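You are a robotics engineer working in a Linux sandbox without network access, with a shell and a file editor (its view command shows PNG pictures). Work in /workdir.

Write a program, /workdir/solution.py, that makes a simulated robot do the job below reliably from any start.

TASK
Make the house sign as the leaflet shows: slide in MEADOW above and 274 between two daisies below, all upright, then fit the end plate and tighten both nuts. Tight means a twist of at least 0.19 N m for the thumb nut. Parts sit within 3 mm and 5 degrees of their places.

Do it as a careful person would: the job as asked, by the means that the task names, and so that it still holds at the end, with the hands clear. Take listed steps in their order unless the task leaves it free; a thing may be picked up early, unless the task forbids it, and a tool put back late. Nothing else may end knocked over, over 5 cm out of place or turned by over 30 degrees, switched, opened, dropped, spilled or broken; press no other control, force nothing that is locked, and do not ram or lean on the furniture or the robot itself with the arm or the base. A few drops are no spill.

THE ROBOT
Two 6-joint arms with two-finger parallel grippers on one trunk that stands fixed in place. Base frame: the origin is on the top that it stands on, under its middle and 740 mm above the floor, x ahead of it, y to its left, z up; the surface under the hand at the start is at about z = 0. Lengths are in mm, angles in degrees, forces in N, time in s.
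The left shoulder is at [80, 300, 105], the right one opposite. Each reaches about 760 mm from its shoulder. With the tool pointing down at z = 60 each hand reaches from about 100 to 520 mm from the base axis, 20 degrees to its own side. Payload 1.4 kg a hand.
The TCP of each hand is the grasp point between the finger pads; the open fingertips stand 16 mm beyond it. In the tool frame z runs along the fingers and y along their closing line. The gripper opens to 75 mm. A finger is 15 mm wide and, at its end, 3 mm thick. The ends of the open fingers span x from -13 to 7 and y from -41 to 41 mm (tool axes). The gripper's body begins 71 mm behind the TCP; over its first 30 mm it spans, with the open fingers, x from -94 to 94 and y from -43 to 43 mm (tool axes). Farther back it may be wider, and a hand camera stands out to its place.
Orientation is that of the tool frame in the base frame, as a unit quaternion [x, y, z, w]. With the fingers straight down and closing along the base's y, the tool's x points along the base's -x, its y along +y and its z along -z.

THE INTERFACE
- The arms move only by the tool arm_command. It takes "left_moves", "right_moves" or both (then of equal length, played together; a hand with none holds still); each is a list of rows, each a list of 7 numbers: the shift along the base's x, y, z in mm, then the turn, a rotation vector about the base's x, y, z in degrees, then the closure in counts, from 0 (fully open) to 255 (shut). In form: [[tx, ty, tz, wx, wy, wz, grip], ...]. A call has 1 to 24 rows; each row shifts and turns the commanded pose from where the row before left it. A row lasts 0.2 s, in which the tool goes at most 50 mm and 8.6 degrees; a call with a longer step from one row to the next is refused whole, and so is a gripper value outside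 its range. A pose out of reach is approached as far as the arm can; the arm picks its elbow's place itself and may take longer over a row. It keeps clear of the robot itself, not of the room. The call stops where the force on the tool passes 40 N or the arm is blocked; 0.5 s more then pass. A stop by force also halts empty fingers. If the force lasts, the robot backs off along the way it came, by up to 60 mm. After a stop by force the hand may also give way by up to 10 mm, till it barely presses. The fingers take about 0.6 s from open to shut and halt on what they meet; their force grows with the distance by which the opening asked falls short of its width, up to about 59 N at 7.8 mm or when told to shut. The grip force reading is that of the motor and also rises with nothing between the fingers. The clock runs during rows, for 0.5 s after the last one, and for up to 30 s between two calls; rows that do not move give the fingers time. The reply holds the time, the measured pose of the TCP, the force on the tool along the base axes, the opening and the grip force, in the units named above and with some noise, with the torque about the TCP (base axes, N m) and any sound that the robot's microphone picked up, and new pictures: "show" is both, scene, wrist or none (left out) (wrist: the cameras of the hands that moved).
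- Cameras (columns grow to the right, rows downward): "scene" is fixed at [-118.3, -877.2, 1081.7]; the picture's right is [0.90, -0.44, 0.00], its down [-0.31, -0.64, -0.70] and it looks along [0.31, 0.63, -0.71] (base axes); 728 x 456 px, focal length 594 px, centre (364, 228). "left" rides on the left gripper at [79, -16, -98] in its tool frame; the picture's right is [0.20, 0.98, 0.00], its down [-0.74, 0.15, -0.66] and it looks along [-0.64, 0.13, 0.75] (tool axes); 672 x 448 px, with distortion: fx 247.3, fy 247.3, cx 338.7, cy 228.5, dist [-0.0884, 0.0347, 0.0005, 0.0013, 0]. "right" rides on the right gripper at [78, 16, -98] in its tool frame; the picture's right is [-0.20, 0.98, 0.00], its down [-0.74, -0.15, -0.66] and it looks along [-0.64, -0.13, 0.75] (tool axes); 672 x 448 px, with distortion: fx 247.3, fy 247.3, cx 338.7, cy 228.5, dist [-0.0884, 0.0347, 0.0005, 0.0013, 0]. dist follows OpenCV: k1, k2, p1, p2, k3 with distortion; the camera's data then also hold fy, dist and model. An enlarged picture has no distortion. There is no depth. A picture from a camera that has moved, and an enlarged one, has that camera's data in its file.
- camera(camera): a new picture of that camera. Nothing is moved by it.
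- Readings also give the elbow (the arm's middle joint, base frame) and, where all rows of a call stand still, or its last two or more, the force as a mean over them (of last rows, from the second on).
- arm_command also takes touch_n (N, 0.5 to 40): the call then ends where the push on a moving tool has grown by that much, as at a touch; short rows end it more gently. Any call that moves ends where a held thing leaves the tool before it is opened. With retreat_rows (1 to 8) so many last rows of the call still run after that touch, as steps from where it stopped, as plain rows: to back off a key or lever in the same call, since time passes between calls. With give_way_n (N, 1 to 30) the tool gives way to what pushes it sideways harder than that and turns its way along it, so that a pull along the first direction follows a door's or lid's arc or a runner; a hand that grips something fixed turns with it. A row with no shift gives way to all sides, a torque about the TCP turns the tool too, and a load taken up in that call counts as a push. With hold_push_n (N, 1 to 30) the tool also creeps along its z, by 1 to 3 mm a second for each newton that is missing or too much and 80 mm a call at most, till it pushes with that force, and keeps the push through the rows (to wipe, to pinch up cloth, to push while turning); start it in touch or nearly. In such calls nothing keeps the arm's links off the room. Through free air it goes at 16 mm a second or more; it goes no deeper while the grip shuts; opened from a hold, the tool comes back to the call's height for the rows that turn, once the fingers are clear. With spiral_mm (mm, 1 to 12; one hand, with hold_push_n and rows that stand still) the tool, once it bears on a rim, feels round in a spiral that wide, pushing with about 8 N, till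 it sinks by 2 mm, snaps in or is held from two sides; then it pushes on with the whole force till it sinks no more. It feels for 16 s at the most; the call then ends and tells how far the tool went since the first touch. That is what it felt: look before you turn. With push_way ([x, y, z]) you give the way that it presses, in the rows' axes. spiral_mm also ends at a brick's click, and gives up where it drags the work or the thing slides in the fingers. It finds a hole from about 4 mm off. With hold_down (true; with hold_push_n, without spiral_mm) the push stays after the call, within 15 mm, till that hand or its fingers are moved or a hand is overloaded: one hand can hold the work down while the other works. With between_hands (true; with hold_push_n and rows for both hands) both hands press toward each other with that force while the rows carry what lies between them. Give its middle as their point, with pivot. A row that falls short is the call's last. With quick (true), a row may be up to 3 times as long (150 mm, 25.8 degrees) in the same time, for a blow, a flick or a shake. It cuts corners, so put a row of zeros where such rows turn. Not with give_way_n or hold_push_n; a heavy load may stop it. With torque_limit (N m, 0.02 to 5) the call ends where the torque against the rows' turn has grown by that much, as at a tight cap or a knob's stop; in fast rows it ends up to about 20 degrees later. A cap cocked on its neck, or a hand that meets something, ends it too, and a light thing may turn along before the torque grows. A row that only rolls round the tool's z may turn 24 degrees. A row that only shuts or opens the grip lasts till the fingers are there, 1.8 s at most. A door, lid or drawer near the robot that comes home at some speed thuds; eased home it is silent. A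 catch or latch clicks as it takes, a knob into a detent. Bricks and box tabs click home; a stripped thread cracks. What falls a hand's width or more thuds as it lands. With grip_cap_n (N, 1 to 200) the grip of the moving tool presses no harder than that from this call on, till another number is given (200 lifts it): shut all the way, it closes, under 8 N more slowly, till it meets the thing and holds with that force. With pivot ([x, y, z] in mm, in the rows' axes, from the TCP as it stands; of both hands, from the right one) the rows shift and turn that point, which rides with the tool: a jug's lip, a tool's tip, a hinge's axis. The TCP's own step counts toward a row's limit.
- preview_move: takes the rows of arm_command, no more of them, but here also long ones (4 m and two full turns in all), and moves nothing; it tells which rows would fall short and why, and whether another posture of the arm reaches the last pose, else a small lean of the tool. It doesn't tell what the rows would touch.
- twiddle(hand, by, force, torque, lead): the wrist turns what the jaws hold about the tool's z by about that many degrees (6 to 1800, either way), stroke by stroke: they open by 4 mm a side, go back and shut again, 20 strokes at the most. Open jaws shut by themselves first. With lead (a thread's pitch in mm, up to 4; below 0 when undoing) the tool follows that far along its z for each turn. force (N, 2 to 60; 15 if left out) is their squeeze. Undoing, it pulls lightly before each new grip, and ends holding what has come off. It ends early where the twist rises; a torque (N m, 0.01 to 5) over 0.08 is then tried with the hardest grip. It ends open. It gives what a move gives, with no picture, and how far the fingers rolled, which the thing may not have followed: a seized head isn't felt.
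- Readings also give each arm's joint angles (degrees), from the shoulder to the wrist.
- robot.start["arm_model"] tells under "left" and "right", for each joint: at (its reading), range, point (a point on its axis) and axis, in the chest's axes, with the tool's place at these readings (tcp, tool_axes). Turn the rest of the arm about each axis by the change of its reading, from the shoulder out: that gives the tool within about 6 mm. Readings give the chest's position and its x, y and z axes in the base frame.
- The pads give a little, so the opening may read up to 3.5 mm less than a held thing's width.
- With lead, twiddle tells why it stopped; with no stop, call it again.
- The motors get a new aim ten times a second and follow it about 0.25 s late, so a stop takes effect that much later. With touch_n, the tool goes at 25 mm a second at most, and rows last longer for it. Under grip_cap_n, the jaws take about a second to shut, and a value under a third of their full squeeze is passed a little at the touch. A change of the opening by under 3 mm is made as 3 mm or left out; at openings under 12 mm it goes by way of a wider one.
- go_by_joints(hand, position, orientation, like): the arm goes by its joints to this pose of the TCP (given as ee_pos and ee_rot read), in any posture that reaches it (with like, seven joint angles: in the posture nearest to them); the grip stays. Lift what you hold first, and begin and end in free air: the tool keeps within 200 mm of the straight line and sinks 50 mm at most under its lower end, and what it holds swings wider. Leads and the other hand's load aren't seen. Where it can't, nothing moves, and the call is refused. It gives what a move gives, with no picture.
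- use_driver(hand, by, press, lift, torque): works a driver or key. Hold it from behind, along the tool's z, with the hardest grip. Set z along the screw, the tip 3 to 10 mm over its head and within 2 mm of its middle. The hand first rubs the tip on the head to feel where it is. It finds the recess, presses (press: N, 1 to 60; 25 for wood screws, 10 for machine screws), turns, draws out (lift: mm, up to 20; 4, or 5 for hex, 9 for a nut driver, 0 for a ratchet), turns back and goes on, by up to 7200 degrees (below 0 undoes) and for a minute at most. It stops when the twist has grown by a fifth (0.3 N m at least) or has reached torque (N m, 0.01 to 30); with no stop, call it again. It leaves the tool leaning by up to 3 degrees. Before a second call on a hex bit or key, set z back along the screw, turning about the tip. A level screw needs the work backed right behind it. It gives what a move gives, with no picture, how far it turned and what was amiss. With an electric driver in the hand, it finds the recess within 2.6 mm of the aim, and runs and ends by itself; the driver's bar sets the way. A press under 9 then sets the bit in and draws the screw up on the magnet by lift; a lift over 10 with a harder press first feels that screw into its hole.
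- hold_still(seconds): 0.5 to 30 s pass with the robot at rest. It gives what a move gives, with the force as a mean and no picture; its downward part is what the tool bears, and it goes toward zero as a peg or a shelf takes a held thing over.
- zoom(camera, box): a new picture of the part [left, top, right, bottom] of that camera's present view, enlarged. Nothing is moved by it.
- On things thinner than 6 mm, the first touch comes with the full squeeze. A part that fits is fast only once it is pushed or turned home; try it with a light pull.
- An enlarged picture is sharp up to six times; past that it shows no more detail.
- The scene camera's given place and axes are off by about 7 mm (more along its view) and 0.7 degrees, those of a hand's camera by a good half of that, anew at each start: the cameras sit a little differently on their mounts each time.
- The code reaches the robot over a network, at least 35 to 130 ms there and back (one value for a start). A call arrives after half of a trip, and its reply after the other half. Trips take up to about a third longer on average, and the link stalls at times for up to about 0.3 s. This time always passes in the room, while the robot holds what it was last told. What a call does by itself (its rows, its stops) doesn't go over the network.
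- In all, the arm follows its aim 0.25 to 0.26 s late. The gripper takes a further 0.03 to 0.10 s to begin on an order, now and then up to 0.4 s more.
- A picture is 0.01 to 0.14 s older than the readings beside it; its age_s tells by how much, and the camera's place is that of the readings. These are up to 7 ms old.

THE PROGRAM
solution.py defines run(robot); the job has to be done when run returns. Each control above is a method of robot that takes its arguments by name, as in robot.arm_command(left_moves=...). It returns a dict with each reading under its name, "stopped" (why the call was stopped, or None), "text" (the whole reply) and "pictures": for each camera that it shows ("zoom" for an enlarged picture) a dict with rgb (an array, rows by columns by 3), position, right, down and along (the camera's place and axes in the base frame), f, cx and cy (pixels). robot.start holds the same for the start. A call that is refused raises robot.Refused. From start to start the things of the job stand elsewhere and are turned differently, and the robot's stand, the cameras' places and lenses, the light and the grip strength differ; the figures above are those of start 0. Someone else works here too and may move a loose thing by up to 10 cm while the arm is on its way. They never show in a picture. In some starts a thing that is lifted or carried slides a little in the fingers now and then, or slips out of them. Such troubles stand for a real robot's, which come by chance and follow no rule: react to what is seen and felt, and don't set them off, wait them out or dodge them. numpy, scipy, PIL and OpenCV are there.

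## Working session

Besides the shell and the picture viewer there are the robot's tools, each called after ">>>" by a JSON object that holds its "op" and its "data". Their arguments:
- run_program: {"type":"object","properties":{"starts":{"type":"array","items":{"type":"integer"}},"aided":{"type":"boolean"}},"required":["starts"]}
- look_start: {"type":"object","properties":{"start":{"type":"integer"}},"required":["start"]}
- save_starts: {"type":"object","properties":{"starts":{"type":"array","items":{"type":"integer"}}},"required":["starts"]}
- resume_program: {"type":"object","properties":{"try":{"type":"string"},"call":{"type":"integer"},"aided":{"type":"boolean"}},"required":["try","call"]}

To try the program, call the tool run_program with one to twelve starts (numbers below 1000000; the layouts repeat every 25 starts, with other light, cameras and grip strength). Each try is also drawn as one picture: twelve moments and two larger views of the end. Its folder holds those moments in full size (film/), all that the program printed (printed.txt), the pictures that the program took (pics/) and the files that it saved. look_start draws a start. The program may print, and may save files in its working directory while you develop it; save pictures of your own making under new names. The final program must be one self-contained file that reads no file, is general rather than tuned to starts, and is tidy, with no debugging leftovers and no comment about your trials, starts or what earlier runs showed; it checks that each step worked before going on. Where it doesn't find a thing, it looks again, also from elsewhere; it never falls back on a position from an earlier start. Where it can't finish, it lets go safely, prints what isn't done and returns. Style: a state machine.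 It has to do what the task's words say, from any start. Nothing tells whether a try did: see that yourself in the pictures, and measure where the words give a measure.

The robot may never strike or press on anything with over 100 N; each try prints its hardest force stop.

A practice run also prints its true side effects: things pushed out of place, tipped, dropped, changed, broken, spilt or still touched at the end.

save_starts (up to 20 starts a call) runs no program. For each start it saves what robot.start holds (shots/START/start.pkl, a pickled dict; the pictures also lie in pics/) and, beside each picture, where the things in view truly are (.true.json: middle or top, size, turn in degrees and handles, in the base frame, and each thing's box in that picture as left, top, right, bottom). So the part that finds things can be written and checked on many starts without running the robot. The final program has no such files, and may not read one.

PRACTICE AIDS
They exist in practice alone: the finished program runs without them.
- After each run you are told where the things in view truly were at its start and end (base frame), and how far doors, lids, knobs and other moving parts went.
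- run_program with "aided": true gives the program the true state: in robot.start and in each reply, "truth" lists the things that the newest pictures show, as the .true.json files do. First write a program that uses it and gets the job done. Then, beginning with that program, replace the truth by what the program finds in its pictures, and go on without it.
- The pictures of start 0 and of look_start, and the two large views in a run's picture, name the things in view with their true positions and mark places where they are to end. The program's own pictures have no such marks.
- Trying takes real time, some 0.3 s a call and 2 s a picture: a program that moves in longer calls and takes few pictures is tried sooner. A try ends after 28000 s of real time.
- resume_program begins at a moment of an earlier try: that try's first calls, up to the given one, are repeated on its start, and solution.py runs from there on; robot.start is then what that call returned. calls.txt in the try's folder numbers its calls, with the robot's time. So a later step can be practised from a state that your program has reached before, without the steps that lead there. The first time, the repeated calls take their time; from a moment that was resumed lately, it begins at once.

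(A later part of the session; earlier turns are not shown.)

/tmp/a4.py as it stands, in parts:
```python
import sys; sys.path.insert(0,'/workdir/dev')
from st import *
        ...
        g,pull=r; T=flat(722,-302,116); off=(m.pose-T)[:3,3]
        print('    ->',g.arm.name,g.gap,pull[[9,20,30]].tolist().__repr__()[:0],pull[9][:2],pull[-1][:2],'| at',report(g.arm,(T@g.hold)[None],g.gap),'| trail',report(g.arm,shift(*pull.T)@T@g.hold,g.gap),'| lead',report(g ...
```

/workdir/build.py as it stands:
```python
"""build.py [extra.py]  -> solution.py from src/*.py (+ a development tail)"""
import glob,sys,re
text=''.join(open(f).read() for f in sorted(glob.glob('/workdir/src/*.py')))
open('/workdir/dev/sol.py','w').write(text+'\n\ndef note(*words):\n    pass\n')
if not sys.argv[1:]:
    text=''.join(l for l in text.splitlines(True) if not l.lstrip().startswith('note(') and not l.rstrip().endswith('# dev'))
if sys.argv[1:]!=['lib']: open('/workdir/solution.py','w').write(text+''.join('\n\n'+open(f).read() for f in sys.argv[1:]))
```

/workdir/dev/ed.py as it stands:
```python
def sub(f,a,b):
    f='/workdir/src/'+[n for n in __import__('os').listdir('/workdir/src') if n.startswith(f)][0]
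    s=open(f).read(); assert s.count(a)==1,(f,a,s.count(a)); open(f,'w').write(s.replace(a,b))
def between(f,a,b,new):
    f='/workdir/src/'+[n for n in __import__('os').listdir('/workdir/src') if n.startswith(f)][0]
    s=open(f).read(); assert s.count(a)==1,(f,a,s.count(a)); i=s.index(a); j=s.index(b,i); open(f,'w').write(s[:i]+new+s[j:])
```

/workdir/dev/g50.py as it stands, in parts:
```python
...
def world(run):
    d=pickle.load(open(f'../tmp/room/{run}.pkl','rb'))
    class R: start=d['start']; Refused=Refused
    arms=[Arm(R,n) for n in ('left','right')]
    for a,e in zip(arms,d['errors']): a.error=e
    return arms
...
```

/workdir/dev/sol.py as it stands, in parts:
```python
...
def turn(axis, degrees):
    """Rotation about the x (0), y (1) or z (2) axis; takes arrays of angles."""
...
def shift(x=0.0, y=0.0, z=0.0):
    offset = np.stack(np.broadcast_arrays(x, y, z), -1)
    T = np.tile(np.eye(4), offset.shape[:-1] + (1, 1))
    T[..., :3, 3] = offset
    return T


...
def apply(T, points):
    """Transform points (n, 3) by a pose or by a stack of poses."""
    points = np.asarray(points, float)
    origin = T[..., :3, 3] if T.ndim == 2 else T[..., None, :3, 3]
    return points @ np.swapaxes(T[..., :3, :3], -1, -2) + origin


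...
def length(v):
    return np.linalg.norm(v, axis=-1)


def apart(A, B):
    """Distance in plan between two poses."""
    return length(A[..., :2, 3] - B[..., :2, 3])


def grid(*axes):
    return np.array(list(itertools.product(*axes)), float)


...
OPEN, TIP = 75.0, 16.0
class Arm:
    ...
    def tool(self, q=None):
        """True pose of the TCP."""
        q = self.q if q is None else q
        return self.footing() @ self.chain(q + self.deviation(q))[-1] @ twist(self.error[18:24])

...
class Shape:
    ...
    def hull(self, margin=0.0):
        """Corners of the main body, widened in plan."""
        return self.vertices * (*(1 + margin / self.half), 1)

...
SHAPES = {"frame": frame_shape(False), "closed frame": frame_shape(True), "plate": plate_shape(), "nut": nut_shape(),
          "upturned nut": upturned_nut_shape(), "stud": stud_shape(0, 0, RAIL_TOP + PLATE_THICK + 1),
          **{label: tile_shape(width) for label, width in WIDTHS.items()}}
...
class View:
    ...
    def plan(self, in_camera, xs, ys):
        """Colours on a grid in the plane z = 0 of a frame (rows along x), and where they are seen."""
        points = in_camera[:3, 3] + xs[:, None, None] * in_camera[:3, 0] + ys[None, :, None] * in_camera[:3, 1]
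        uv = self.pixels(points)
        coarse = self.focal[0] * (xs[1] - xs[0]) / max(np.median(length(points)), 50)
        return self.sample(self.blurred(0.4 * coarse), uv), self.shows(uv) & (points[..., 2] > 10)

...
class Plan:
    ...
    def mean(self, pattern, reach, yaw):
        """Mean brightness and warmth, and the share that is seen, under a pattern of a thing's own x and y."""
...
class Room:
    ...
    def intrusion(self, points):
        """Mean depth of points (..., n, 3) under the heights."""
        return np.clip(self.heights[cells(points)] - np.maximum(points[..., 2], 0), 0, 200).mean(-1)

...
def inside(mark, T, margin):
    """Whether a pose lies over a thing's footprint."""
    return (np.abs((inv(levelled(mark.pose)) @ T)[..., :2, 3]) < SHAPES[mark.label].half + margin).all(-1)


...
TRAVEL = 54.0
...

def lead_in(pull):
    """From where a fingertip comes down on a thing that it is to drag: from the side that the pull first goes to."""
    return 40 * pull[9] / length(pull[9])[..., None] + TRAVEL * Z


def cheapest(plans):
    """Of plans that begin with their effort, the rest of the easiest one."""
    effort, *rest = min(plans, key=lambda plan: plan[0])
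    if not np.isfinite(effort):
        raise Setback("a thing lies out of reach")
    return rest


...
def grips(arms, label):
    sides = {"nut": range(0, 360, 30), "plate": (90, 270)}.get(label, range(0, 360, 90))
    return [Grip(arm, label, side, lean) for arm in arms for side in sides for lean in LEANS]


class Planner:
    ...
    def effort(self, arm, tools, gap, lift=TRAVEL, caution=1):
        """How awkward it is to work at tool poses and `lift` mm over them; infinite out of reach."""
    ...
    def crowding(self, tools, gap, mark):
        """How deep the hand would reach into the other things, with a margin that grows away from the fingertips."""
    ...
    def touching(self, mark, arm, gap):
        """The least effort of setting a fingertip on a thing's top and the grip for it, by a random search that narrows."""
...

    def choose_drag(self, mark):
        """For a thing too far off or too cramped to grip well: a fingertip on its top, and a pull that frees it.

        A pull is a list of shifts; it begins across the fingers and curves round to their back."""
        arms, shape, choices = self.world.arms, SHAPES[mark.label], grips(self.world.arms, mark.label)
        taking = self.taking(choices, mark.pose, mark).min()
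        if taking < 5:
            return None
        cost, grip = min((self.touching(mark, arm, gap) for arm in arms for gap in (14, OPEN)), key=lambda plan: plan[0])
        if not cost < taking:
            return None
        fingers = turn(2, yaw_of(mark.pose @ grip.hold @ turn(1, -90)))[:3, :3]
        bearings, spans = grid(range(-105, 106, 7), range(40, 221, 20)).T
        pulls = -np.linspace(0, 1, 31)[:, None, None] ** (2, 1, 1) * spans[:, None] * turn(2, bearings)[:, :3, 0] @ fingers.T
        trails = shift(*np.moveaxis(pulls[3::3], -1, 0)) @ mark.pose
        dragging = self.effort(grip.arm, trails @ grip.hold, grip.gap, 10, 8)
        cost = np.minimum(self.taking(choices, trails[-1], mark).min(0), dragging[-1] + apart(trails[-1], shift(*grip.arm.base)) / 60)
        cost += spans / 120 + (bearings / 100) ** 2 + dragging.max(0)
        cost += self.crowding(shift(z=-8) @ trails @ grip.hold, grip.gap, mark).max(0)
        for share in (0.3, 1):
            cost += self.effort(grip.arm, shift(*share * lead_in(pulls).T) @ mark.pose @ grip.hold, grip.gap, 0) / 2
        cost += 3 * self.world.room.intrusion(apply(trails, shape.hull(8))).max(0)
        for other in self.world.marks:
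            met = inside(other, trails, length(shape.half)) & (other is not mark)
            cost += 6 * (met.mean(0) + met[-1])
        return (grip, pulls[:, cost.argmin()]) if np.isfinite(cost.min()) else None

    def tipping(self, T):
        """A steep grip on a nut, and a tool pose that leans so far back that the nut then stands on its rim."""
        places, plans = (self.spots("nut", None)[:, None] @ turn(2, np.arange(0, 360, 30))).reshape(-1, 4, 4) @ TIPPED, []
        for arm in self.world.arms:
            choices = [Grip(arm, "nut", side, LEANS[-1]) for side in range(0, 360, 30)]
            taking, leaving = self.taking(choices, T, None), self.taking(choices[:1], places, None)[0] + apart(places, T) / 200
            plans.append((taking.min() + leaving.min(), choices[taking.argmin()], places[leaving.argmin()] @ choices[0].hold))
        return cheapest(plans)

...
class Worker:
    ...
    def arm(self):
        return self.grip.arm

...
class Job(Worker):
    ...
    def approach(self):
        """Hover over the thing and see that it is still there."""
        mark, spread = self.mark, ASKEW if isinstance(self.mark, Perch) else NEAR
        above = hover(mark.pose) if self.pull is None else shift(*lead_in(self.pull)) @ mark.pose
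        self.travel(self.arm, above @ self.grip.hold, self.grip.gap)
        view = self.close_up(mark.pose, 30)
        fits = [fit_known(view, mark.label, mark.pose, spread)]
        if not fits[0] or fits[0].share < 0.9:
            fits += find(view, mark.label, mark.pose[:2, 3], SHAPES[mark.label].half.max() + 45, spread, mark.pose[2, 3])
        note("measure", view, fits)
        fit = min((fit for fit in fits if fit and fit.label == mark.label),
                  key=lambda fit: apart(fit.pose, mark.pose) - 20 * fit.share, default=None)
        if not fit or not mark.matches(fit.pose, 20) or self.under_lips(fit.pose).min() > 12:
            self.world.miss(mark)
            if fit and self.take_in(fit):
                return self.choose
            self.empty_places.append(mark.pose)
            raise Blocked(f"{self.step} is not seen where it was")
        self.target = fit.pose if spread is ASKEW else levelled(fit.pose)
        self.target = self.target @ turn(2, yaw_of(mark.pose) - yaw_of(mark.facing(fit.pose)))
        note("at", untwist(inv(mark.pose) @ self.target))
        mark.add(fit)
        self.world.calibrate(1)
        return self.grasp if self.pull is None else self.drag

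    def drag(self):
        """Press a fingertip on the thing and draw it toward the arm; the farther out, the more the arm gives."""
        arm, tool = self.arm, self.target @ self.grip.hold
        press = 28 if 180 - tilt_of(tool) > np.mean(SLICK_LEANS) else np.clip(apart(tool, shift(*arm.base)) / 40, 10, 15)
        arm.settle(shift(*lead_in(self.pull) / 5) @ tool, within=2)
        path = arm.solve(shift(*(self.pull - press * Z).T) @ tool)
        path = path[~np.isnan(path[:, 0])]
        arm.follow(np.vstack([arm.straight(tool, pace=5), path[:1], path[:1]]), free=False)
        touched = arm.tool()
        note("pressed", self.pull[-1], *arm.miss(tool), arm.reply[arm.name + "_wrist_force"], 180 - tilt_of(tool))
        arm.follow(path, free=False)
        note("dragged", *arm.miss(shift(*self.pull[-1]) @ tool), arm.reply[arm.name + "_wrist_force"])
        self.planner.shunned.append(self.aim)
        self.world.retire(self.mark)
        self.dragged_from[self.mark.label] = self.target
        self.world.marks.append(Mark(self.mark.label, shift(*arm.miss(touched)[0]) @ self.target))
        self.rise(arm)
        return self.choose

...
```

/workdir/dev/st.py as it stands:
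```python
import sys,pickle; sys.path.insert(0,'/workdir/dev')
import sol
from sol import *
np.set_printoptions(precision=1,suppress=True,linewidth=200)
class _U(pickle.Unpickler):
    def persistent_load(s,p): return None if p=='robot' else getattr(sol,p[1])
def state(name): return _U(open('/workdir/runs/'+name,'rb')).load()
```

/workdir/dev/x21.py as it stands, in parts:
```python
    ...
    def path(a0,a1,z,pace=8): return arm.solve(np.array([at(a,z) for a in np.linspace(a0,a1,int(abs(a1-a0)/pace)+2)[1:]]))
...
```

```bash
cd /workdir; python - <<'E'
import sys; sys.path.insert(0,'/workdir/dev')
from ed import *
sub('g','''        trails = shift(*np.moveaxis(pulls[3::3], -1, 0)) @ mark.pose
''','''        curves_and_chords = np.concatenate([pulls[4::4], np.linspace(0, pulls[-1], 9)[1:]])
        trails = shift(*np.moveaxis(curves_and_chords, -1, 0)) @ mark.pose
''')
E
python build.py lib; cd dev; time python /tmp/a4.py
```

```text
041_start87/state_45.pkl [ 723.9 -305.7]
    touch right 75.0 13.2 1.4 49.4 -109.6 [  8.  -19.5] 11.3
048_start162/state_45.pkl [ 727.3 -303. ]
    touch right 75.0 15.5 2.5 48.5 -111.1 [ 12.6 -19.5] 11.1
    -> right 75.0  [-12.4  40.3] [-123.9  130.6] | at hand -6 cam -14 limbs -38 | trail hand -6 cam -2 limbs -38 | lead hand -6 cam -7 limbs -38
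050_start112/state_45.pkl [ 727.5 -305.3]
    touch right 75.0 22.4 -3.4 48.8 -120.0 [ 12.4 -19.5] 1.8
    -> right 75.0  [-5.1 14.1] [-62.7  49.7] | at hand -16 cam -13 limbs -49 | trail hand -4 cam 2 limbs -49 | lead hand -13 cam -9 limbs -49
050_start137/state_44.pkl [ 729.5 -305.2]
    touch right 75.0 10.3 3.9 49.6 -101.5 [ 12.8 -18.7] 20.3
050_start187/state_45.pkl [ 724.6 -305. ]
    touch right 75.0 17.5 3.2 47.9 -110.9 [ 10.6 -19.5] 12.2
050_start212/state_44.pkl [ 725.9 -306.1]
    touch right 75.0 15.5 2.6 48.7 -112.2 [ 10.8 -19.5] 9.7
    -> right 75.0  [-9.5 47.7] [-88.9 156.5] | at hand -5 cam -15 limbs -37 | trail hand -5 cam -9 limbs -37 | lead hand -5 cam -10 limbs -37
050_start237/state_45.pkl [ 722.8 -304.5]
    touch right 75.0 16.5 0.8 48.5 -112.9 [ 12.1 -19.5] 9.2
    -> right 75.0  [-11.2  40.6] [-119.9  134.2] | at hand -8 cam -13 limbs -40 | trail hand -8 cam -3 limbs -40 | lead hand -8 cam -8 limbs -40
real	0m16.821s
user	0m16.417s
sys	0m0.600s
```

```bash
cd /workdir; python - <<'E'
import sys; sys.path.insert(0,'/workdir/dev')
from ed import *
between('g','def lead_in(pull):','def cheapest(','')
between('g','''    def choose_drag(self, mark):''','''    def tipping(self''','''    def choose_drag(self, mark):
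        """For a thing too far off or too cramped to grip well: a fingertip on its top, and a pull that frees it.

        A pull is a list of shifts: it comes down through the air, goes across the fingers and curves to their back."""
        arms, shape, choices = self.world.arms, SHAPES[mark.label], grips(self.world.arms, mark.label)
        taking = self.taking(choices, mark.pose, mark).min()
        if taking < 5:
            return None
        cost, grip = min((self.touching(mark, arm, gap) for arm in arms for gap in (14, OPEN)), key=lambda plan: plan[0])
        if not cost < taking:
            return None
        tool, (bearings, spans) = mark.pose @ grip.hold, grid(range(-105, 106, 7), range(40, 221, 20)).T
        back, ways = turn(2, np.degrees(np.arctan2(-tool[1, 2], -tool[0, 2]))), turn(2, bearings)[:, :3, 0]
        leads = apply(back, 40 * ways + TRAVEL * Z)
        descent = sum(self.effort(grip.arm, shift(*share * leads.T) @ tool, grip.gap, 0, 4) for share in (0.3, 0.6, 1))
        pulls = apply(back, np.linspace(0, 1, 31)[:, None, None] ** (2, 1, 1) * spans[:, None] * ways)
        curves_and_chords = np.concatenate([pulls[4::4], np.linspace(0, pulls[-1], 9)[1:]])
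        trails = shift(*np.moveaxis(curves_and_chords, -1, 0)) @ mark.pose
        dragging = self.effort(grip.arm, trails @ grip.hold, grip.gap, 10, 8)
        cost = np.minimum(self.taking(choices, trails[-1], mark).min(0), dragging[-1] + apart(trails[-1], shift(*grip.arm.base)) / 60)
        cost += spans / 120 + (bearings / 100) ** 2 + dragging.max(0)
        cost += self.crowding(shift(z=-8) @ trails @ grip.hold, grip.gap, mark).max(0)
        cost += 3 * self.world.room.intrusion(apply(trails, shape.hull(8))).max(0)
        for other in self.world.marks:
            met = inside(other, trails, length(shape.half)) & (other is not mark)
            cost += 6 * (met.mean(0) + met[-1])
        if not np.isfinite(cost.min() + descent.min()):
            return None
        return grip, np.vstack([leads[(descent + (bearings / 200) ** 2).argmin()], pulls[:, cost.argmin()]])

''')
sub('i','shift(*lead_in(self.pull)) @ mark.pose','shift(*self.pull[0]) @ mark.pose')
sub('i','shift(*lead_in(self.pull) / 5)','shift(*self.pull[0] / 5)')
sub('i','(self.pull - press * Z)','(self.pull[1:] - press * Z)')
E
python build.py lib; cd dev; sed -i 's/lead_in(pull)/pull[0]/; s/pull\[9\]\[:2\]/pull[0][:2]/; s/shift(\*pull.T)/shift(*pull[1:].T)/' /tmp/a4.py;  time python /tmp/a4.py
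```

```text
041_start87/state_45.pkl [ 723.9 -305.7]
    touch right 75.0 13.2 1.4 49.4 -109.6 [  8.  -19.5] 11.3
    -> right 75.0  [-14.6  37.2] [-39.9 155. ] | at hand -3 cam -11 limbs -36 | trail hand -3 cam -8 limbs -36 | lead hand -3 cam -3 limbs -36
048_start162/state_45.pkl [ 727.3 -303. ]
    touch right 75.0 15.5 2.5 48.5 -111.1 [ 12.6 -19.5] 11.1
    -> right 75.0  [-15.3  37. ] [-37.4 134.9] | at hand -6 cam -14 limbs -38 | trail hand -6 cam -9 limbs -38 | lead hand -6 cam -5 limbs -38
050_start112/state_45.pkl [ 727.5 -305.3]
    touch right 75.0 22.4 -3.4 48.8 -120.0 [ 12.4 -19.5] 1.8
    -> right 75.0  [-16.   36.7] [-34.3 115. ] | at hand -16 cam -13 limbs -49 | trail hand -16 cam -13 limbs -49 | lead hand -12 cam -8 limbs -49
050_start137/state_44.pkl [ 729.5 -305.2]
    touch right 75.0 10.3 3.9 49.6 -101.5 [ 12.8 -18.7] 20.3
    -> right 75.0  [-11.6  38.3] [-13.7  78.8] | at hand -3 cam -6 limbs -34 | trail hand -3 cam -0 limbs -34 | lead hand -3 cam 2 limbs -34
050_start187/state_45.pkl [ 724.6 -305. ]
    touch right 75.0 17.5 3.2 47.9 -110.9 [ 10.6 -19.5] 12.2
    -> right 75.0  [-15.7  36.8] [-39.  134.5] | at hand -4 cam -16 limbs -36 | trail hand -4 cam -10 limbs -36 | lead hand -4 cam -7 limbs -36
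050_start212/state_44.pkl [ 725.9 -306.1]
    touch right 75.0 15.5 2.6 48.7 -112.2 [ 10.8 -19.5] 9.7
    -> right 75.0  [-15.4  36.9] [-37.6 134.9] | at hand -5 cam -15 limbs -37 | trail hand -5 cam -11 limbs -37 | lead hand -5 cam -6 limbs -37
050_start237/state_45.pkl [ 722.8 -304.5]
    touch right 75.0 16.5 0.8 48.5 -112.9 [ 12.1 -19.5] 9.2
    -> right 75.0  [-14.2  37.4] [-78.1 205.7] | at hand -8 cam -13 limbs -40 | trail hand -8 cam -11 limbs -40 | lead hand -8 cam -6 limbs -40
real	0m18.534s
user	0m18.030s
sys	0m0.696s
```

```bash
cd /workdir; wc -l src/*.py; ls runs | tail -20
```

```text
   107 src/a_math.py
   239 src/b_arm.py
   176 src/c_shapes.py
   178 src/d_view.py
   327 src/e_find.py
   363 src/f_world.py
   396 src/g_plan.py
   209 src/h_work.py
   458 src/i_job.py
  2453 total
046_start140
046_start141
047_start142
047_start144
047_start146
047_start147
047_start148
048_start145
048_start149
048_start154
048_start160
048_start162
049_start162
050_start112
050_start137
050_start187
050_start212
050_start237
051_start212
052_start212
```

```bash
cd /workdir; cat src/i_job.py
```

```text
# ---------------------------------------------------------------- the job

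INWARD_VIEWS = ((-12, 0), (-25, -90), (-50, 0), (-70, 90))
OUTWARD_VIEWS = ((25, 90), (55, 0), (70, -90))
SCENE_BOXES = ([0, 0, 400, 250], [328, 0, 728, 250], [0, 206, 400, 456], [328, 206, 728, 456])
PUSH_TO, SWAY = 87.0, np.array([1.5, 3, 3, 1.5, 0, -2, -4, -4, -4, -2.5, -1, -1])
FREE, STIFF, TIGHT = range(3)
STIFF_TWIST, TIGHT_TWIST, FULL_TWIST = 0.25, 0.27, 0.35
PATIENCE = 20


class Job(Worker):
    """The state machine. Each state is a method that returns the next state; a Setback leads to `recover`."""

    def __init__(self, robot):
        super().__init__(robot)
        self.visits, self.trouble = collections.Counter(), None
        self.mark = self.target = self.pull = None
        self.empty_places, self.dragged_from, self.pushed, self.turned, self.feel = [], {}, False, 0, FREE

    def run(self, state):
        while state:
            self.visits[state.__name__] += 1
            if self.visits[state.__name__] > PATIENCE and state != self.choose:
                state = self.give_up
            try:
                note("--", state.__name__, self.steps and self.step.label)
                state = state()
            except (Setback, self.robot.Refused) as trouble:
                note("SETBACK", trouble)
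                self.trouble, state = trouble, self.recover

    # -- finding

    def survey(self):
        """Calibrate the cameras and the arms, and find all the parts and the room around them."""
        world, parks = self.world, self.planner.parks
        for arm in world.arms:
            self.go(arm, parks.setdefault(arm, lookout(arm, arm.side * arm.q[0])))
        wide, close = [world.look()], [world.look(box=part) for part in SCENE_BOXES]
        for arm in world.arms:
            whole, parts = self.scan(arm, INWARD_VIEWS)
            world.find_mount(arm, whole, parts)
            wide, close = wide + whole, close + parts
        world.take_in_tiles(close)
        world.draw_map(wide + close, ("frame",))
        for arm in world.arms:
            azimuths = [azimuth for azimuth in range(-10, 51, 10) if self.clear_air(arm, lookout(arm, azimuth))]
            parks[arm] = lookout(arm, max(azimuths)) if azimuths else parks[arm]
            whole, parts = self.scan(arm, OUTWARD_VIEWS)
            world.take_in_tiles(parts)
            wide, close = wide + whole, close + parts
        world.draw_map(wide + close, ("frame", "plate", "nut"))
        note("marks", *[f"{m.label}:{len(m.sightings)}" for m in world.marks], [float(parks[a][0]) for a in world.arms])
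        return self.choose

    def choose(self):
        """Decide how the present step goes on."""
        if not self.steps:
            return self.finish
        if not self.world.all(self.world.frame_label):
            return self.overview
        if self.stage == HELD:
            return self.carry
        if self.stage == LAID:
            return {"plate": self.check_plate, "nut": self.check_nut}.get(self.step.label, self.check_tile)
        plans = [(*self.planner.choose_grip(self.step, mark), mark) for mark in self.world.all(self.step.label)]
        if not plans:
            return self.search
        self.grip, effort, self.mark = min(plans, key=lambda plan: plan[1])
        note("grip", self.grip.arm.name, self.grip.width, self.grip.lean, effort, self.mark.pose[:3, 3])
        may_drag = not isinstance(self.mark, Perch) and self.visits["drag"] < 3 or not np.isfinite(effort)
        self.grip, self.pull = may_drag and self.planner.choose_drag(self.mark) or (self.grip, None)
        if self.pull is None and not np.isfinite(effort):
            self.world.miss(self.mark)
            raise Setback(f"{self.step} is out of reach")
        return self.approach

    def search(self):
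        """Look for the frame or the step's thing: first where it was last, then all over the table."""
        world = self.world
        label = self.step.label if world.all(world.frame_label) else world.frame_label
        if label in self.dragged_from:
            world.marks.append(Mark(label, self.dragged_from.pop(label)))
            return self.choose
        near = world.last_seen.get(label, np.mean([mark.pose for mark in world.marks] or [shift(300)], 0))
        for arm, tool, place in self.planner.vantages(near[:2, 3]):
            self.travel(arm, tool, OPEN)
            for fit in world.look_around(arm, label, place):
                if self.take_in(fit):
                    self.empty_places += [fit.pose] * (fit.label != label)
                    return {"standing nut": self.topple, "upturned nut": self.tip_up}.get(fit.label, self.choose)
        self.trouble = f"the {label} is not found" if label == world.frame_label else f"{self.step} is not found"
        return self.give_up

    def overview(self):
        """Look for the frame from high up, as at the start."""
        world = self.world
        for arm, park in self.planner.parks.items():
            self.go(arm, park)
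        views = [world.look(box=part) for part in SCENE_BOXES]
        for arm, bearings in itertools.product(world.arms, (INWARD_VIEWS, OUTWARD_VIEWS)):
            views += itertools.chain(*self.scan(arm, bearings))
        world.take_in_others(views, [world.frame_label])
        note("overview", *[mark.pose[:3, 3] for mark in world.all(world.frame_label)])
        return self.choose if world.all(world.frame_label) else self.search

    def take_in(self, fit):
        """Note where a thing has been found; False if it is a part of the sign, or has twice been a mistake."""
        if fit.label == self.world.frame_label:
            self.world.record(fit, 20)
            return True
        local, upright = inv(self.world.frame.pose) @ fit.pose, fit.label == self.step.label
        if upright and self.step.on_track(local):
            self.stage, self.rest = LAID, local
            return True
        fixed = inside(self.world.frame, fit.pose, 0) and (local[0, 3] < -CHANNEL_END or local[2, 3] < FLOOR - 5)
        if (fixed or any(step.label == self.step.label and step.on_track(local) for step in self.done)
                or sum(apart(fit.pose, T) < 12 for T in self.empty_places) > 1):
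            return False
        self.target = fit.pose
        if upright:
            self.world.record_close(fit)
        return True

    # -- fetching

    def approach(self):
        """Hover over the thing and see that it is still there."""
        mark, spread = self.mark, ASKEW if isinstance(self.mark, Perch) else NEAR
        above = hover(mark.pose) if self.pull is None else shift(*self.pull[0]) @ mark.pose
        self.travel(self.arm, above @ self.grip.hold, self.grip.gap)
        view = self.close_up(mark.pose, 30)
        fits = [fit_known(view, mark.label, mark.pose, spread)]
        if not fits[0] or fits[0].share < 0.9:
            fits += find(view, mark.label, mark.pose[:2, 3], SHAPES[mark.label].half.max() + 45, spread, mark.pose[2, 3])
        note("measure", view, fits)
        fit = min((fit for fit in fits if fit and fit.label == mark.label),
                  key=lambda fit: apart(fit.pose, mark.pose) - 20 * fit.share, default=None)
        if not fit or not mark.matches(fit.pose, 20) or self.under_lips(fit.pose).min() > 12:
            self.world.miss(mark)
            if fit and self.take_in(fit):
                return self.choose
            self.empty_places.append(mark.pose)
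            raise Blocked(f"{self.step} is not seen where it was")
        self.target = fit.pose if spread is ASKEW else levelled(fit.pose)
        self.target = self.target @ turn(2, yaw_of(mark.pose) - yaw_of(mark.facing(fit.pose)))
        note("at", untwist(inv(mark.pose) @ self.target))
        mark.add(fit)
        self.world.calibrate(1)
        return self.grasp if self.pull is None else self.drag

    def drag(self):
        """Press a fingertip on the thing and draw it toward the arm; the farther out, the more the arm gives."""
        arm, tool = self.arm, self.target @ self.grip.hold
        press = 28 if 180 - tilt_of(tool) > np.mean(SLICK_LEANS) else np.clip(apart(tool, shift(*arm.base)) / 40, 10, 15)
        arm.settle(shift(*self.pull[0] / 5) @ tool, within=2)
        path = arm.solve(shift(*(self.pull[1:] - press * Z).T) @ tool)
        path = path[~np.isnan(path[:, 0])]
        arm.follow(np.vstack([arm.straight(tool, pace=5), path[:1], path[:1]]), free=False)
        touched = arm.tool()
        note("pressed", self.pull[-1], *arm.miss(tool), arm.reply[arm.name + "_wrist_force"], 180 - tilt_of(tool))
        arm.follow(path, free=False)
        note("dragged", *arm.miss(shift(*self.pull[-1]) @ tool), arm.reply[arm.name + "_wrist_force"])
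        self.planner.shunned.append(self.aim)
        self.world.retire(self.mark)
        self.dragged_from[self.mark.label] = self.target
        self.world.marks.append(Mark(self.mark.label, shift(*arm.miss(touched)[0]) @ self.target))
        self.rise(arm)
        return self.choose

    def tip_up(self):
        """Take a nut that lies upside down with the hand leaning one way, and stand it on its rim leaning the other way."""
        place, lower_rim = levelled(self.target), shift(z=-2.5)
        self.grip, tipped = self.planner.tipping(lower_rim @ place)
        self.lose(place)
        self.travel(self.arm, hover(place) @ self.grip.hold, self.grip.gap)
        view = self.close_up(place, 30)
        fit = fit_nut(view, inv(view.camera) @ place, NEAR, SHAPES["upturned nut"])
        note("upturned", view, [fit], untwist(inv(place) @ fit.pose), self.arm.name, tipped[:3, 3])
        if fit.share < 0.75:
            raise Blocked(f"{self.step} is not seen where it was")
        self.take_hold(lower_rim @ shift(*(fit.pose - place)[:3, 3]) @ place @ self.grip.hold)
        self.rise(self.arm)
        self.travel(self.arm, shift(z=TRAVEL) @ tipped)
        self.lower(tipped, pace=4)
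        self.release(LOOSE)
        self.lose(tipped)
        return self.search

    def topple(self):
        """Push over a nut that stands on its rim, so that it falls on its boss."""
        arm, before, after = self.planner.toppling(self.target)
        self.lose(self.target @ shift(18))
        self.travel(arm, shift(z=TRAVEL - NUT_HEIGHT) @ before, 0)
        arm.settle(shift(z=12) @ before, within=1.5)
        arm.settle(before, within=1.5, tries=2)
        arm.follow(arm.straight(after, pace=3), free=False)
        self.rise(arm)
        return self.search

    def grasp(self):
        """Take the thing up, drawing it from under the lips first if it has got there."""
        self.take_hold(self.target @ self.grip.hold)
        self.world.retire(self.mark)
        self.dragged_from.pop(self.mark.label, None)
        arm, back = self.arm, self.under_lips(self.target).max() + 4
        if back > 0:
            arm.follow(arm.straight(shift(*back * self.world.frame.pose[:3, 0]) @ arm.tool(), pace=3), free=False)
        self.rise(arm)
        return self.carry

    def carry(self):
        """Take the held thing over the frame, or over a place for a new grip."""
        self.grip.fits_frame &= self.grip.tries < 3
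        in_frame, self.target = self.planner.choose_place(self.step, self.grip)
        note("to", in_frame, self.target[:3, 3], yaw_of(self.target))
        self.travel(self.arm, hover(self.world.frame.pose @ self.target if in_frame else self.target) @ self.grip.hold)
        if not self.grip.holds():
            raise Setback(f"{self.step} has slipped")
        if not in_frame:
            return self.put_down
        return {"plate": self.lay_plate, "nut": self.set_nut}.get(self.step.label, self.lay_tile)

    def put_down(self):
        """Put the thing on the table, to take it up with a better grip."""
        grip, measured = self.grip, self.measure_hold()
        if self.lower(shift(z=max(-1, -grip.tips())) @ self.target @ grip.hold, pace=6) > 5.5 and measured:
            self.world.room.bare &= ~footprint(self.target, 40)
            raise Setback("the place on the table is taken")
        self.world.marks.append(Mark(grip.label, self.arm.tool() @ inv(grip.hold)))
        self.release(LOOSE)
        return self.choose

    def take_again(self):
        """The thing lies badly in the frame and has to be taken up once more."""
        self.world.marks.append(Perch(self.step.label, self.seen @ self.rest))
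        self.stage = LOOSE
        return self.choose

    # -- tiles

    def lay_tile(self):
        """Lay the tile in front of its channel, and work it from side to side so that it drops between the low rails."""
        arm = self.arm
        self.line_up()
        place = self.seen @ self.target
        arm.settle(shift(z=7) @ place @ self.grip.hold)
        if self.lower(shift(z=-1.5) @ place @ self.grip.hold, pace=3) > 7.5:
            raise Setback("something lies in front of the channel")
        aside = np.sign((inv(self.seen) @ arm.tool() @ arm.mount)[1, 3] - self.target[1, 3]) * SWAY
        path = arm.solve(place @ shift(0, aside, -2) @ self.grip.hold)
        arm.follow(np.vstack([arm.q, path[~np.isnan(path[:, 0])]]), free=False)
        note("swayed", arm.miss(place @ self.grip.hold)[0] @ place[:3, :3], arm.reply[arm.name + "_wrist_force"])
        self.rest, self.pushed = self.target, False
        self.release(LAID)
        return self.check_tile

    def check_tile(self):
        """See whether the tile is far enough in its channel, or else lies so that it can be slid in."""
        step, half = self.step, WIDTHS[self.step.label] / 2
        ends = shift((PUSH_TO, self.rest[0, 3] + half + 7), step.laid[1, 3], FLOOR)
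        self.inspect(IN_CHANNEL if self.rest[0, 3] - half < CHANNEL_END - 8 else ASKEW, *ends)
        x, y = self.rest[:2, 3]
        if x + half < CHANNEL_END + (0.6 if step.last else -6):
            return self.advance
        on_rail = abs((y - step.laid[1, 3]) / 3.5 + untwist(self.rest)[3] / 12) > 0.75
        askew = on_rail or tilt_of(self.rest) > 8 or abs(yaw_of(self.rest)) > 6
        if x - half > CHANNEL_END - 7 and (askew or self.pushed):
            return self.take_again
        return self.slide_tile

    def slide_tile(self):
        """Push the tile, and those before it, along the channel with the shut fingertips."""
        arm, y, half = self.arm, self.step.laid[1, 3], WIDTHS[self.step.label] / 2

        def behind(rear, lift=0):
            return self.seen @ shift(rear, y, FLOOR + lift) @ self.grip.hold
        rear = self.rest[0, 3] + half
        arm.follow(arm.straight(behind(rear + 7, 30)))
        arm.settle(behind(rear + 7, 10), within=1.5)
        if self.lower(behind(rear + 7), pace=5) > 4:
            raise Blocked("the fingers do not get behind the tile")
        end, sink, self.pushed = PUSH_TO - min(3 * (self.visits["slide_tile"] - 1), 6), 0, True
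        for stop in np.linspace(rear, end, int((rear - end) / 16) + 2):
            arm.follow(arm.straight(behind(stop, -sink), pace=6), free=False)
            lag, _, height = arm.miss(behind(stop))[0] @ self.seen[:3, :3]
            note("push", stop, self.seen[:3, :3].T @ arm.miss(behind(stop))[0], arm.reply[arm.name + "_wrist_force"], sink)
            reached, sink = stop + lag, np.clip(sink + height - 0.5, 0, 4)
            self.rest = shift(min(rear, reached + 4) - half, y, FLOOR)
            if lag > 12:
                break
        arm.follow(arm.straight(behind(reached + 8, 1), pace=6), free=False)
        self.rise(arm)
        return self.check_tile

    # -- the end plate

    def lay_plate(self):
        """Lower the end plate over both studs, drawn back against them so that it passes the ends of the lips."""
        self.line_up()
        self.thread_on(shift(z=STUD_TOP - RAIL_TOP) @ self.seen @ self.target)
        for off_lips in (2, 4.5):
            tool = self.seen @ shift(off_lips) @ self.target @ self.grip.hold
            self.arm.follow(self.arm.straight(shift(z=LIP_TOP + 4 - RAIL_TOP) @ tool, pace=3), free=False)
            height = self.lower(shift(z=-2) @ tool, pace=3)
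            if height < 5:
                break
        if height > 8.5:
            raise Setback("the end plate does not go down on the studs")
        self.rest = self.target
        self.release(LAID, by=14)
        return self.check_plate

    def check_plate(self):
        """See whether the plate lies flat on the rails."""
        self.inspect(ON_STUDS)
        offset = self.rest[:3, 3] - self.step.laid[:3, 3]
        if tilt_of(self.rest) > 2.5 or length(offset[:2]) > 2.8 or offset[2] > 3:
            return self.take_again
        self.world.close_frame()
        return self.advance

    # -- nuts

    def set_nut(self):
        """Slide the nut onto the tip of its stud."""
        view = self.line_up().without([apply(self.arm.tool() @ inv(self.grip.hold), SHAPES["nut"].hull(1.2))])
        foot = self.seen @ shift(z=-STUD_TOP) @ self.target
        stud = fit_stud(view, inv(view.camera) @ foot)
        note("stud", view, [stud], stud and (inv(self.seen) @ stud.pose)[:3, 3])
        if not stud and self.visits["set_nut"] < 3:
            raise Blocked("the stud is not seen")
        self.thread_on((stud.pose if stud else foot) @ shift(z=STUD_TOP))
        self.rest, self.turned, self.feel = shift(z=-6) @ self.target, 0, FREE
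        self.release(LAID, by=12)
        return self.check_nut

    def check_nut(self):
        """See that the nut sits on its stud, and once it feels tight, that it is down on the plate."""
        self.inspect(ON_STUD)
        offset = self.rest[:3, 3] - self.step.final[:3, 3]
        if length(offset[:2]) > 7:
            return self.take_again
        if self.feel == TIGHT and (offset[2] < 3.5 or self.turned > 1800):
            return self.advance
        return self.turn_nut if self.feel == FREE else self.tighten_nut

    def around_nut(self):
        """Bring the open fingers around the nut; the arc of tool poses for turning it, and the index of this one."""
        arm = self.arm
        arc = self.planner.arc(arm, self.seen @ shift(*self.rest[:2, 3]))
        note("arc", len(arc) * ARC_STEP, arm.name, len(arc) and 180 - tilt_of(arc[0]))
        if len(arc) < 6:
            raise Blocked("there is no room to turn the nut")
        late, beyond = np.arange(len(arc)) - max(len(arc) - 9, 0), np.isnan(arm.solve(shift(z=28) @ arc)[:, 0])
        at = (np.abs(wrap(yaw_of(arc) - yaw_of(arm.tool()))) + 100 * late.clip(0) + 2000 * beyond).argmin()
        self.travel(arm, shift(z=28) @ arc[at], NUT_GAP)
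        arm.settle(shift(z=20) @ arc[at], within=1.5)
        if self.lower(arc[at], pace=6) > 4:
            raise Blocked("the fingers do not get around the nut")
        return arc, at

    def leave_nut(self, feel):
        self.feel, self.rest = feel, self.step.final
        self.arm.set_gap(NUT_GAP)
        self.rise(self.arm)
        return self.check_nut

    def turn_nut(self):
        """Run the nut down stroke by stroke, until the twist stops the hand."""
        arm, (arc, at), turned = self.arm, self.around_nut(), self.turned
        pressed, back = arm.solve(shift(z=-min(2 + turned // 2500, 5)) @ arc), arm.solve(arc)
        with contextlib.suppress(Resisted):
            while self.turned < turned + 2800:
                self.aim = arm, arc[0]
                arm.set_gap(NUT_GAP)
                arm.follow(back[:at + 1:2][::-1], free=False, quick=True)
                self.pinch()
                self.aim, at = (arm, arc[-1]), len(arc) - 1
                arm.follow(pressed[::-2][::-1][1:], free=False, quick=True, torque_limit=STIFF_TWIST)
                self.turned += at * ARC_STEP
                note("stroke", self.turned, arm.miss(arc[at])[0], arm.reply[arm.name + "_moment"], arm.reply[arm.name + "_wrist_force"], arm.gap)
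        self.turned += np.abs(back - arm.q).max(1).argmin() * ARC_STEP
        if turned + 200 < self.turned < 2800:
            self.visits.clear()
        return self.leave_nut(STIFF)

    def tighten_nut(self):
        """Turn on in small steps and read the twist; the fingers bite hardest once on every facet of the rim."""
        arm, (arc, at), hardest = self.arm, self.around_nut(), 0
        axis = shift(*(self.seen @ self.rest)[:3, 3])
        self.pinch()
        for angle in np.arange(3, min(46, (len(arc) - 1 - at) * ARC_STEP + 1), 3):
            arm.follow(arm.solve(axis @ turn(2, [-angle]) @ inv(axis) @ arc[at]), free=False)
            hardest = max(hardest, arm.reply[arm.name + "_moment"][2])
            note("twist", angle, arm.reply[arm.name + "_moment"], wrap(yaw_of(arm.tool()) - yaw_of(arc[at])) + angle, arm.gap)
            if hardest >= FULL_TWIST:
                break
        return self.leave_nut(TIGHT if hardest >= TIGHT_TWIST else FREE)

    # -- going on, and ending

    def advance(self):
        """The step is done."""
        self.done.append(self.steps.pop(0))
        self.stage, self.empty_places, self.turned, self.feel = LOOSE, [], 0, FREE
        self.visits.clear()
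        return self.choose

    def recover(self):
        """See whether the hand still has its thing, shun a pose that did not work, and back off upward."""
        if self.stage == HELD:
            self.arm.set_gap(0)
            if not self.grip.holds():
                self.lose(self.arm.tool())
                self.aim = None
        if isinstance(self.trouble, Blocked) and self.aim:
            self.planner.shunned.append(self.aim)
        self.aim = None
        for arm in self.world.arms:
            if not len(self.load(arm)) and 5 < arm.gap < OPEN - 2:
                arm.set_gap(min(arm.gap + 10, OPEN))
            self.rise(arm)
        return self.choose if self.world.room else self.survey

    def give_up(self):
        """Put what is held back where it was taken from, and tell what is not done."""
        attempt = contextlib.suppress(Setback, self.robot.Refused)
        if self.stage == HELD:
            with attempt:
                self.rise(self.arm)
                self.travel(self.arm, hover(self.mark.pose) @ self.grip.hold)
            with attempt:
                tool = self.arm.tool()
                self.lower(shift(z=-apply(tool, self.load(self.arm))[:, 2].min()) @ tool, pace=6)
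            with attempt:
                self.release(LOOSE)
        print(f"Stopped, since {self.trouble or 'a step keeps failing'}. Not in place:", ", ".join(map(str, self.steps)))
        return self.finish

    def finish(self):
        """Take both hands clear."""
        for arm, park in self.planner.parks.items():
            with contextlib.suppress(Setback, self.robot.Refused):
                if arm.gap > 5:
                    arm.set_gap(min(arm.gap + 10, OPEN))
                self.rise(arm)
                self.go(arm, park)
        if not self.steps:
            print("The sign is assembled and both nuts are tight.")


def run(robot):
    job = Job(robot)
    job.run(job.survey)
```

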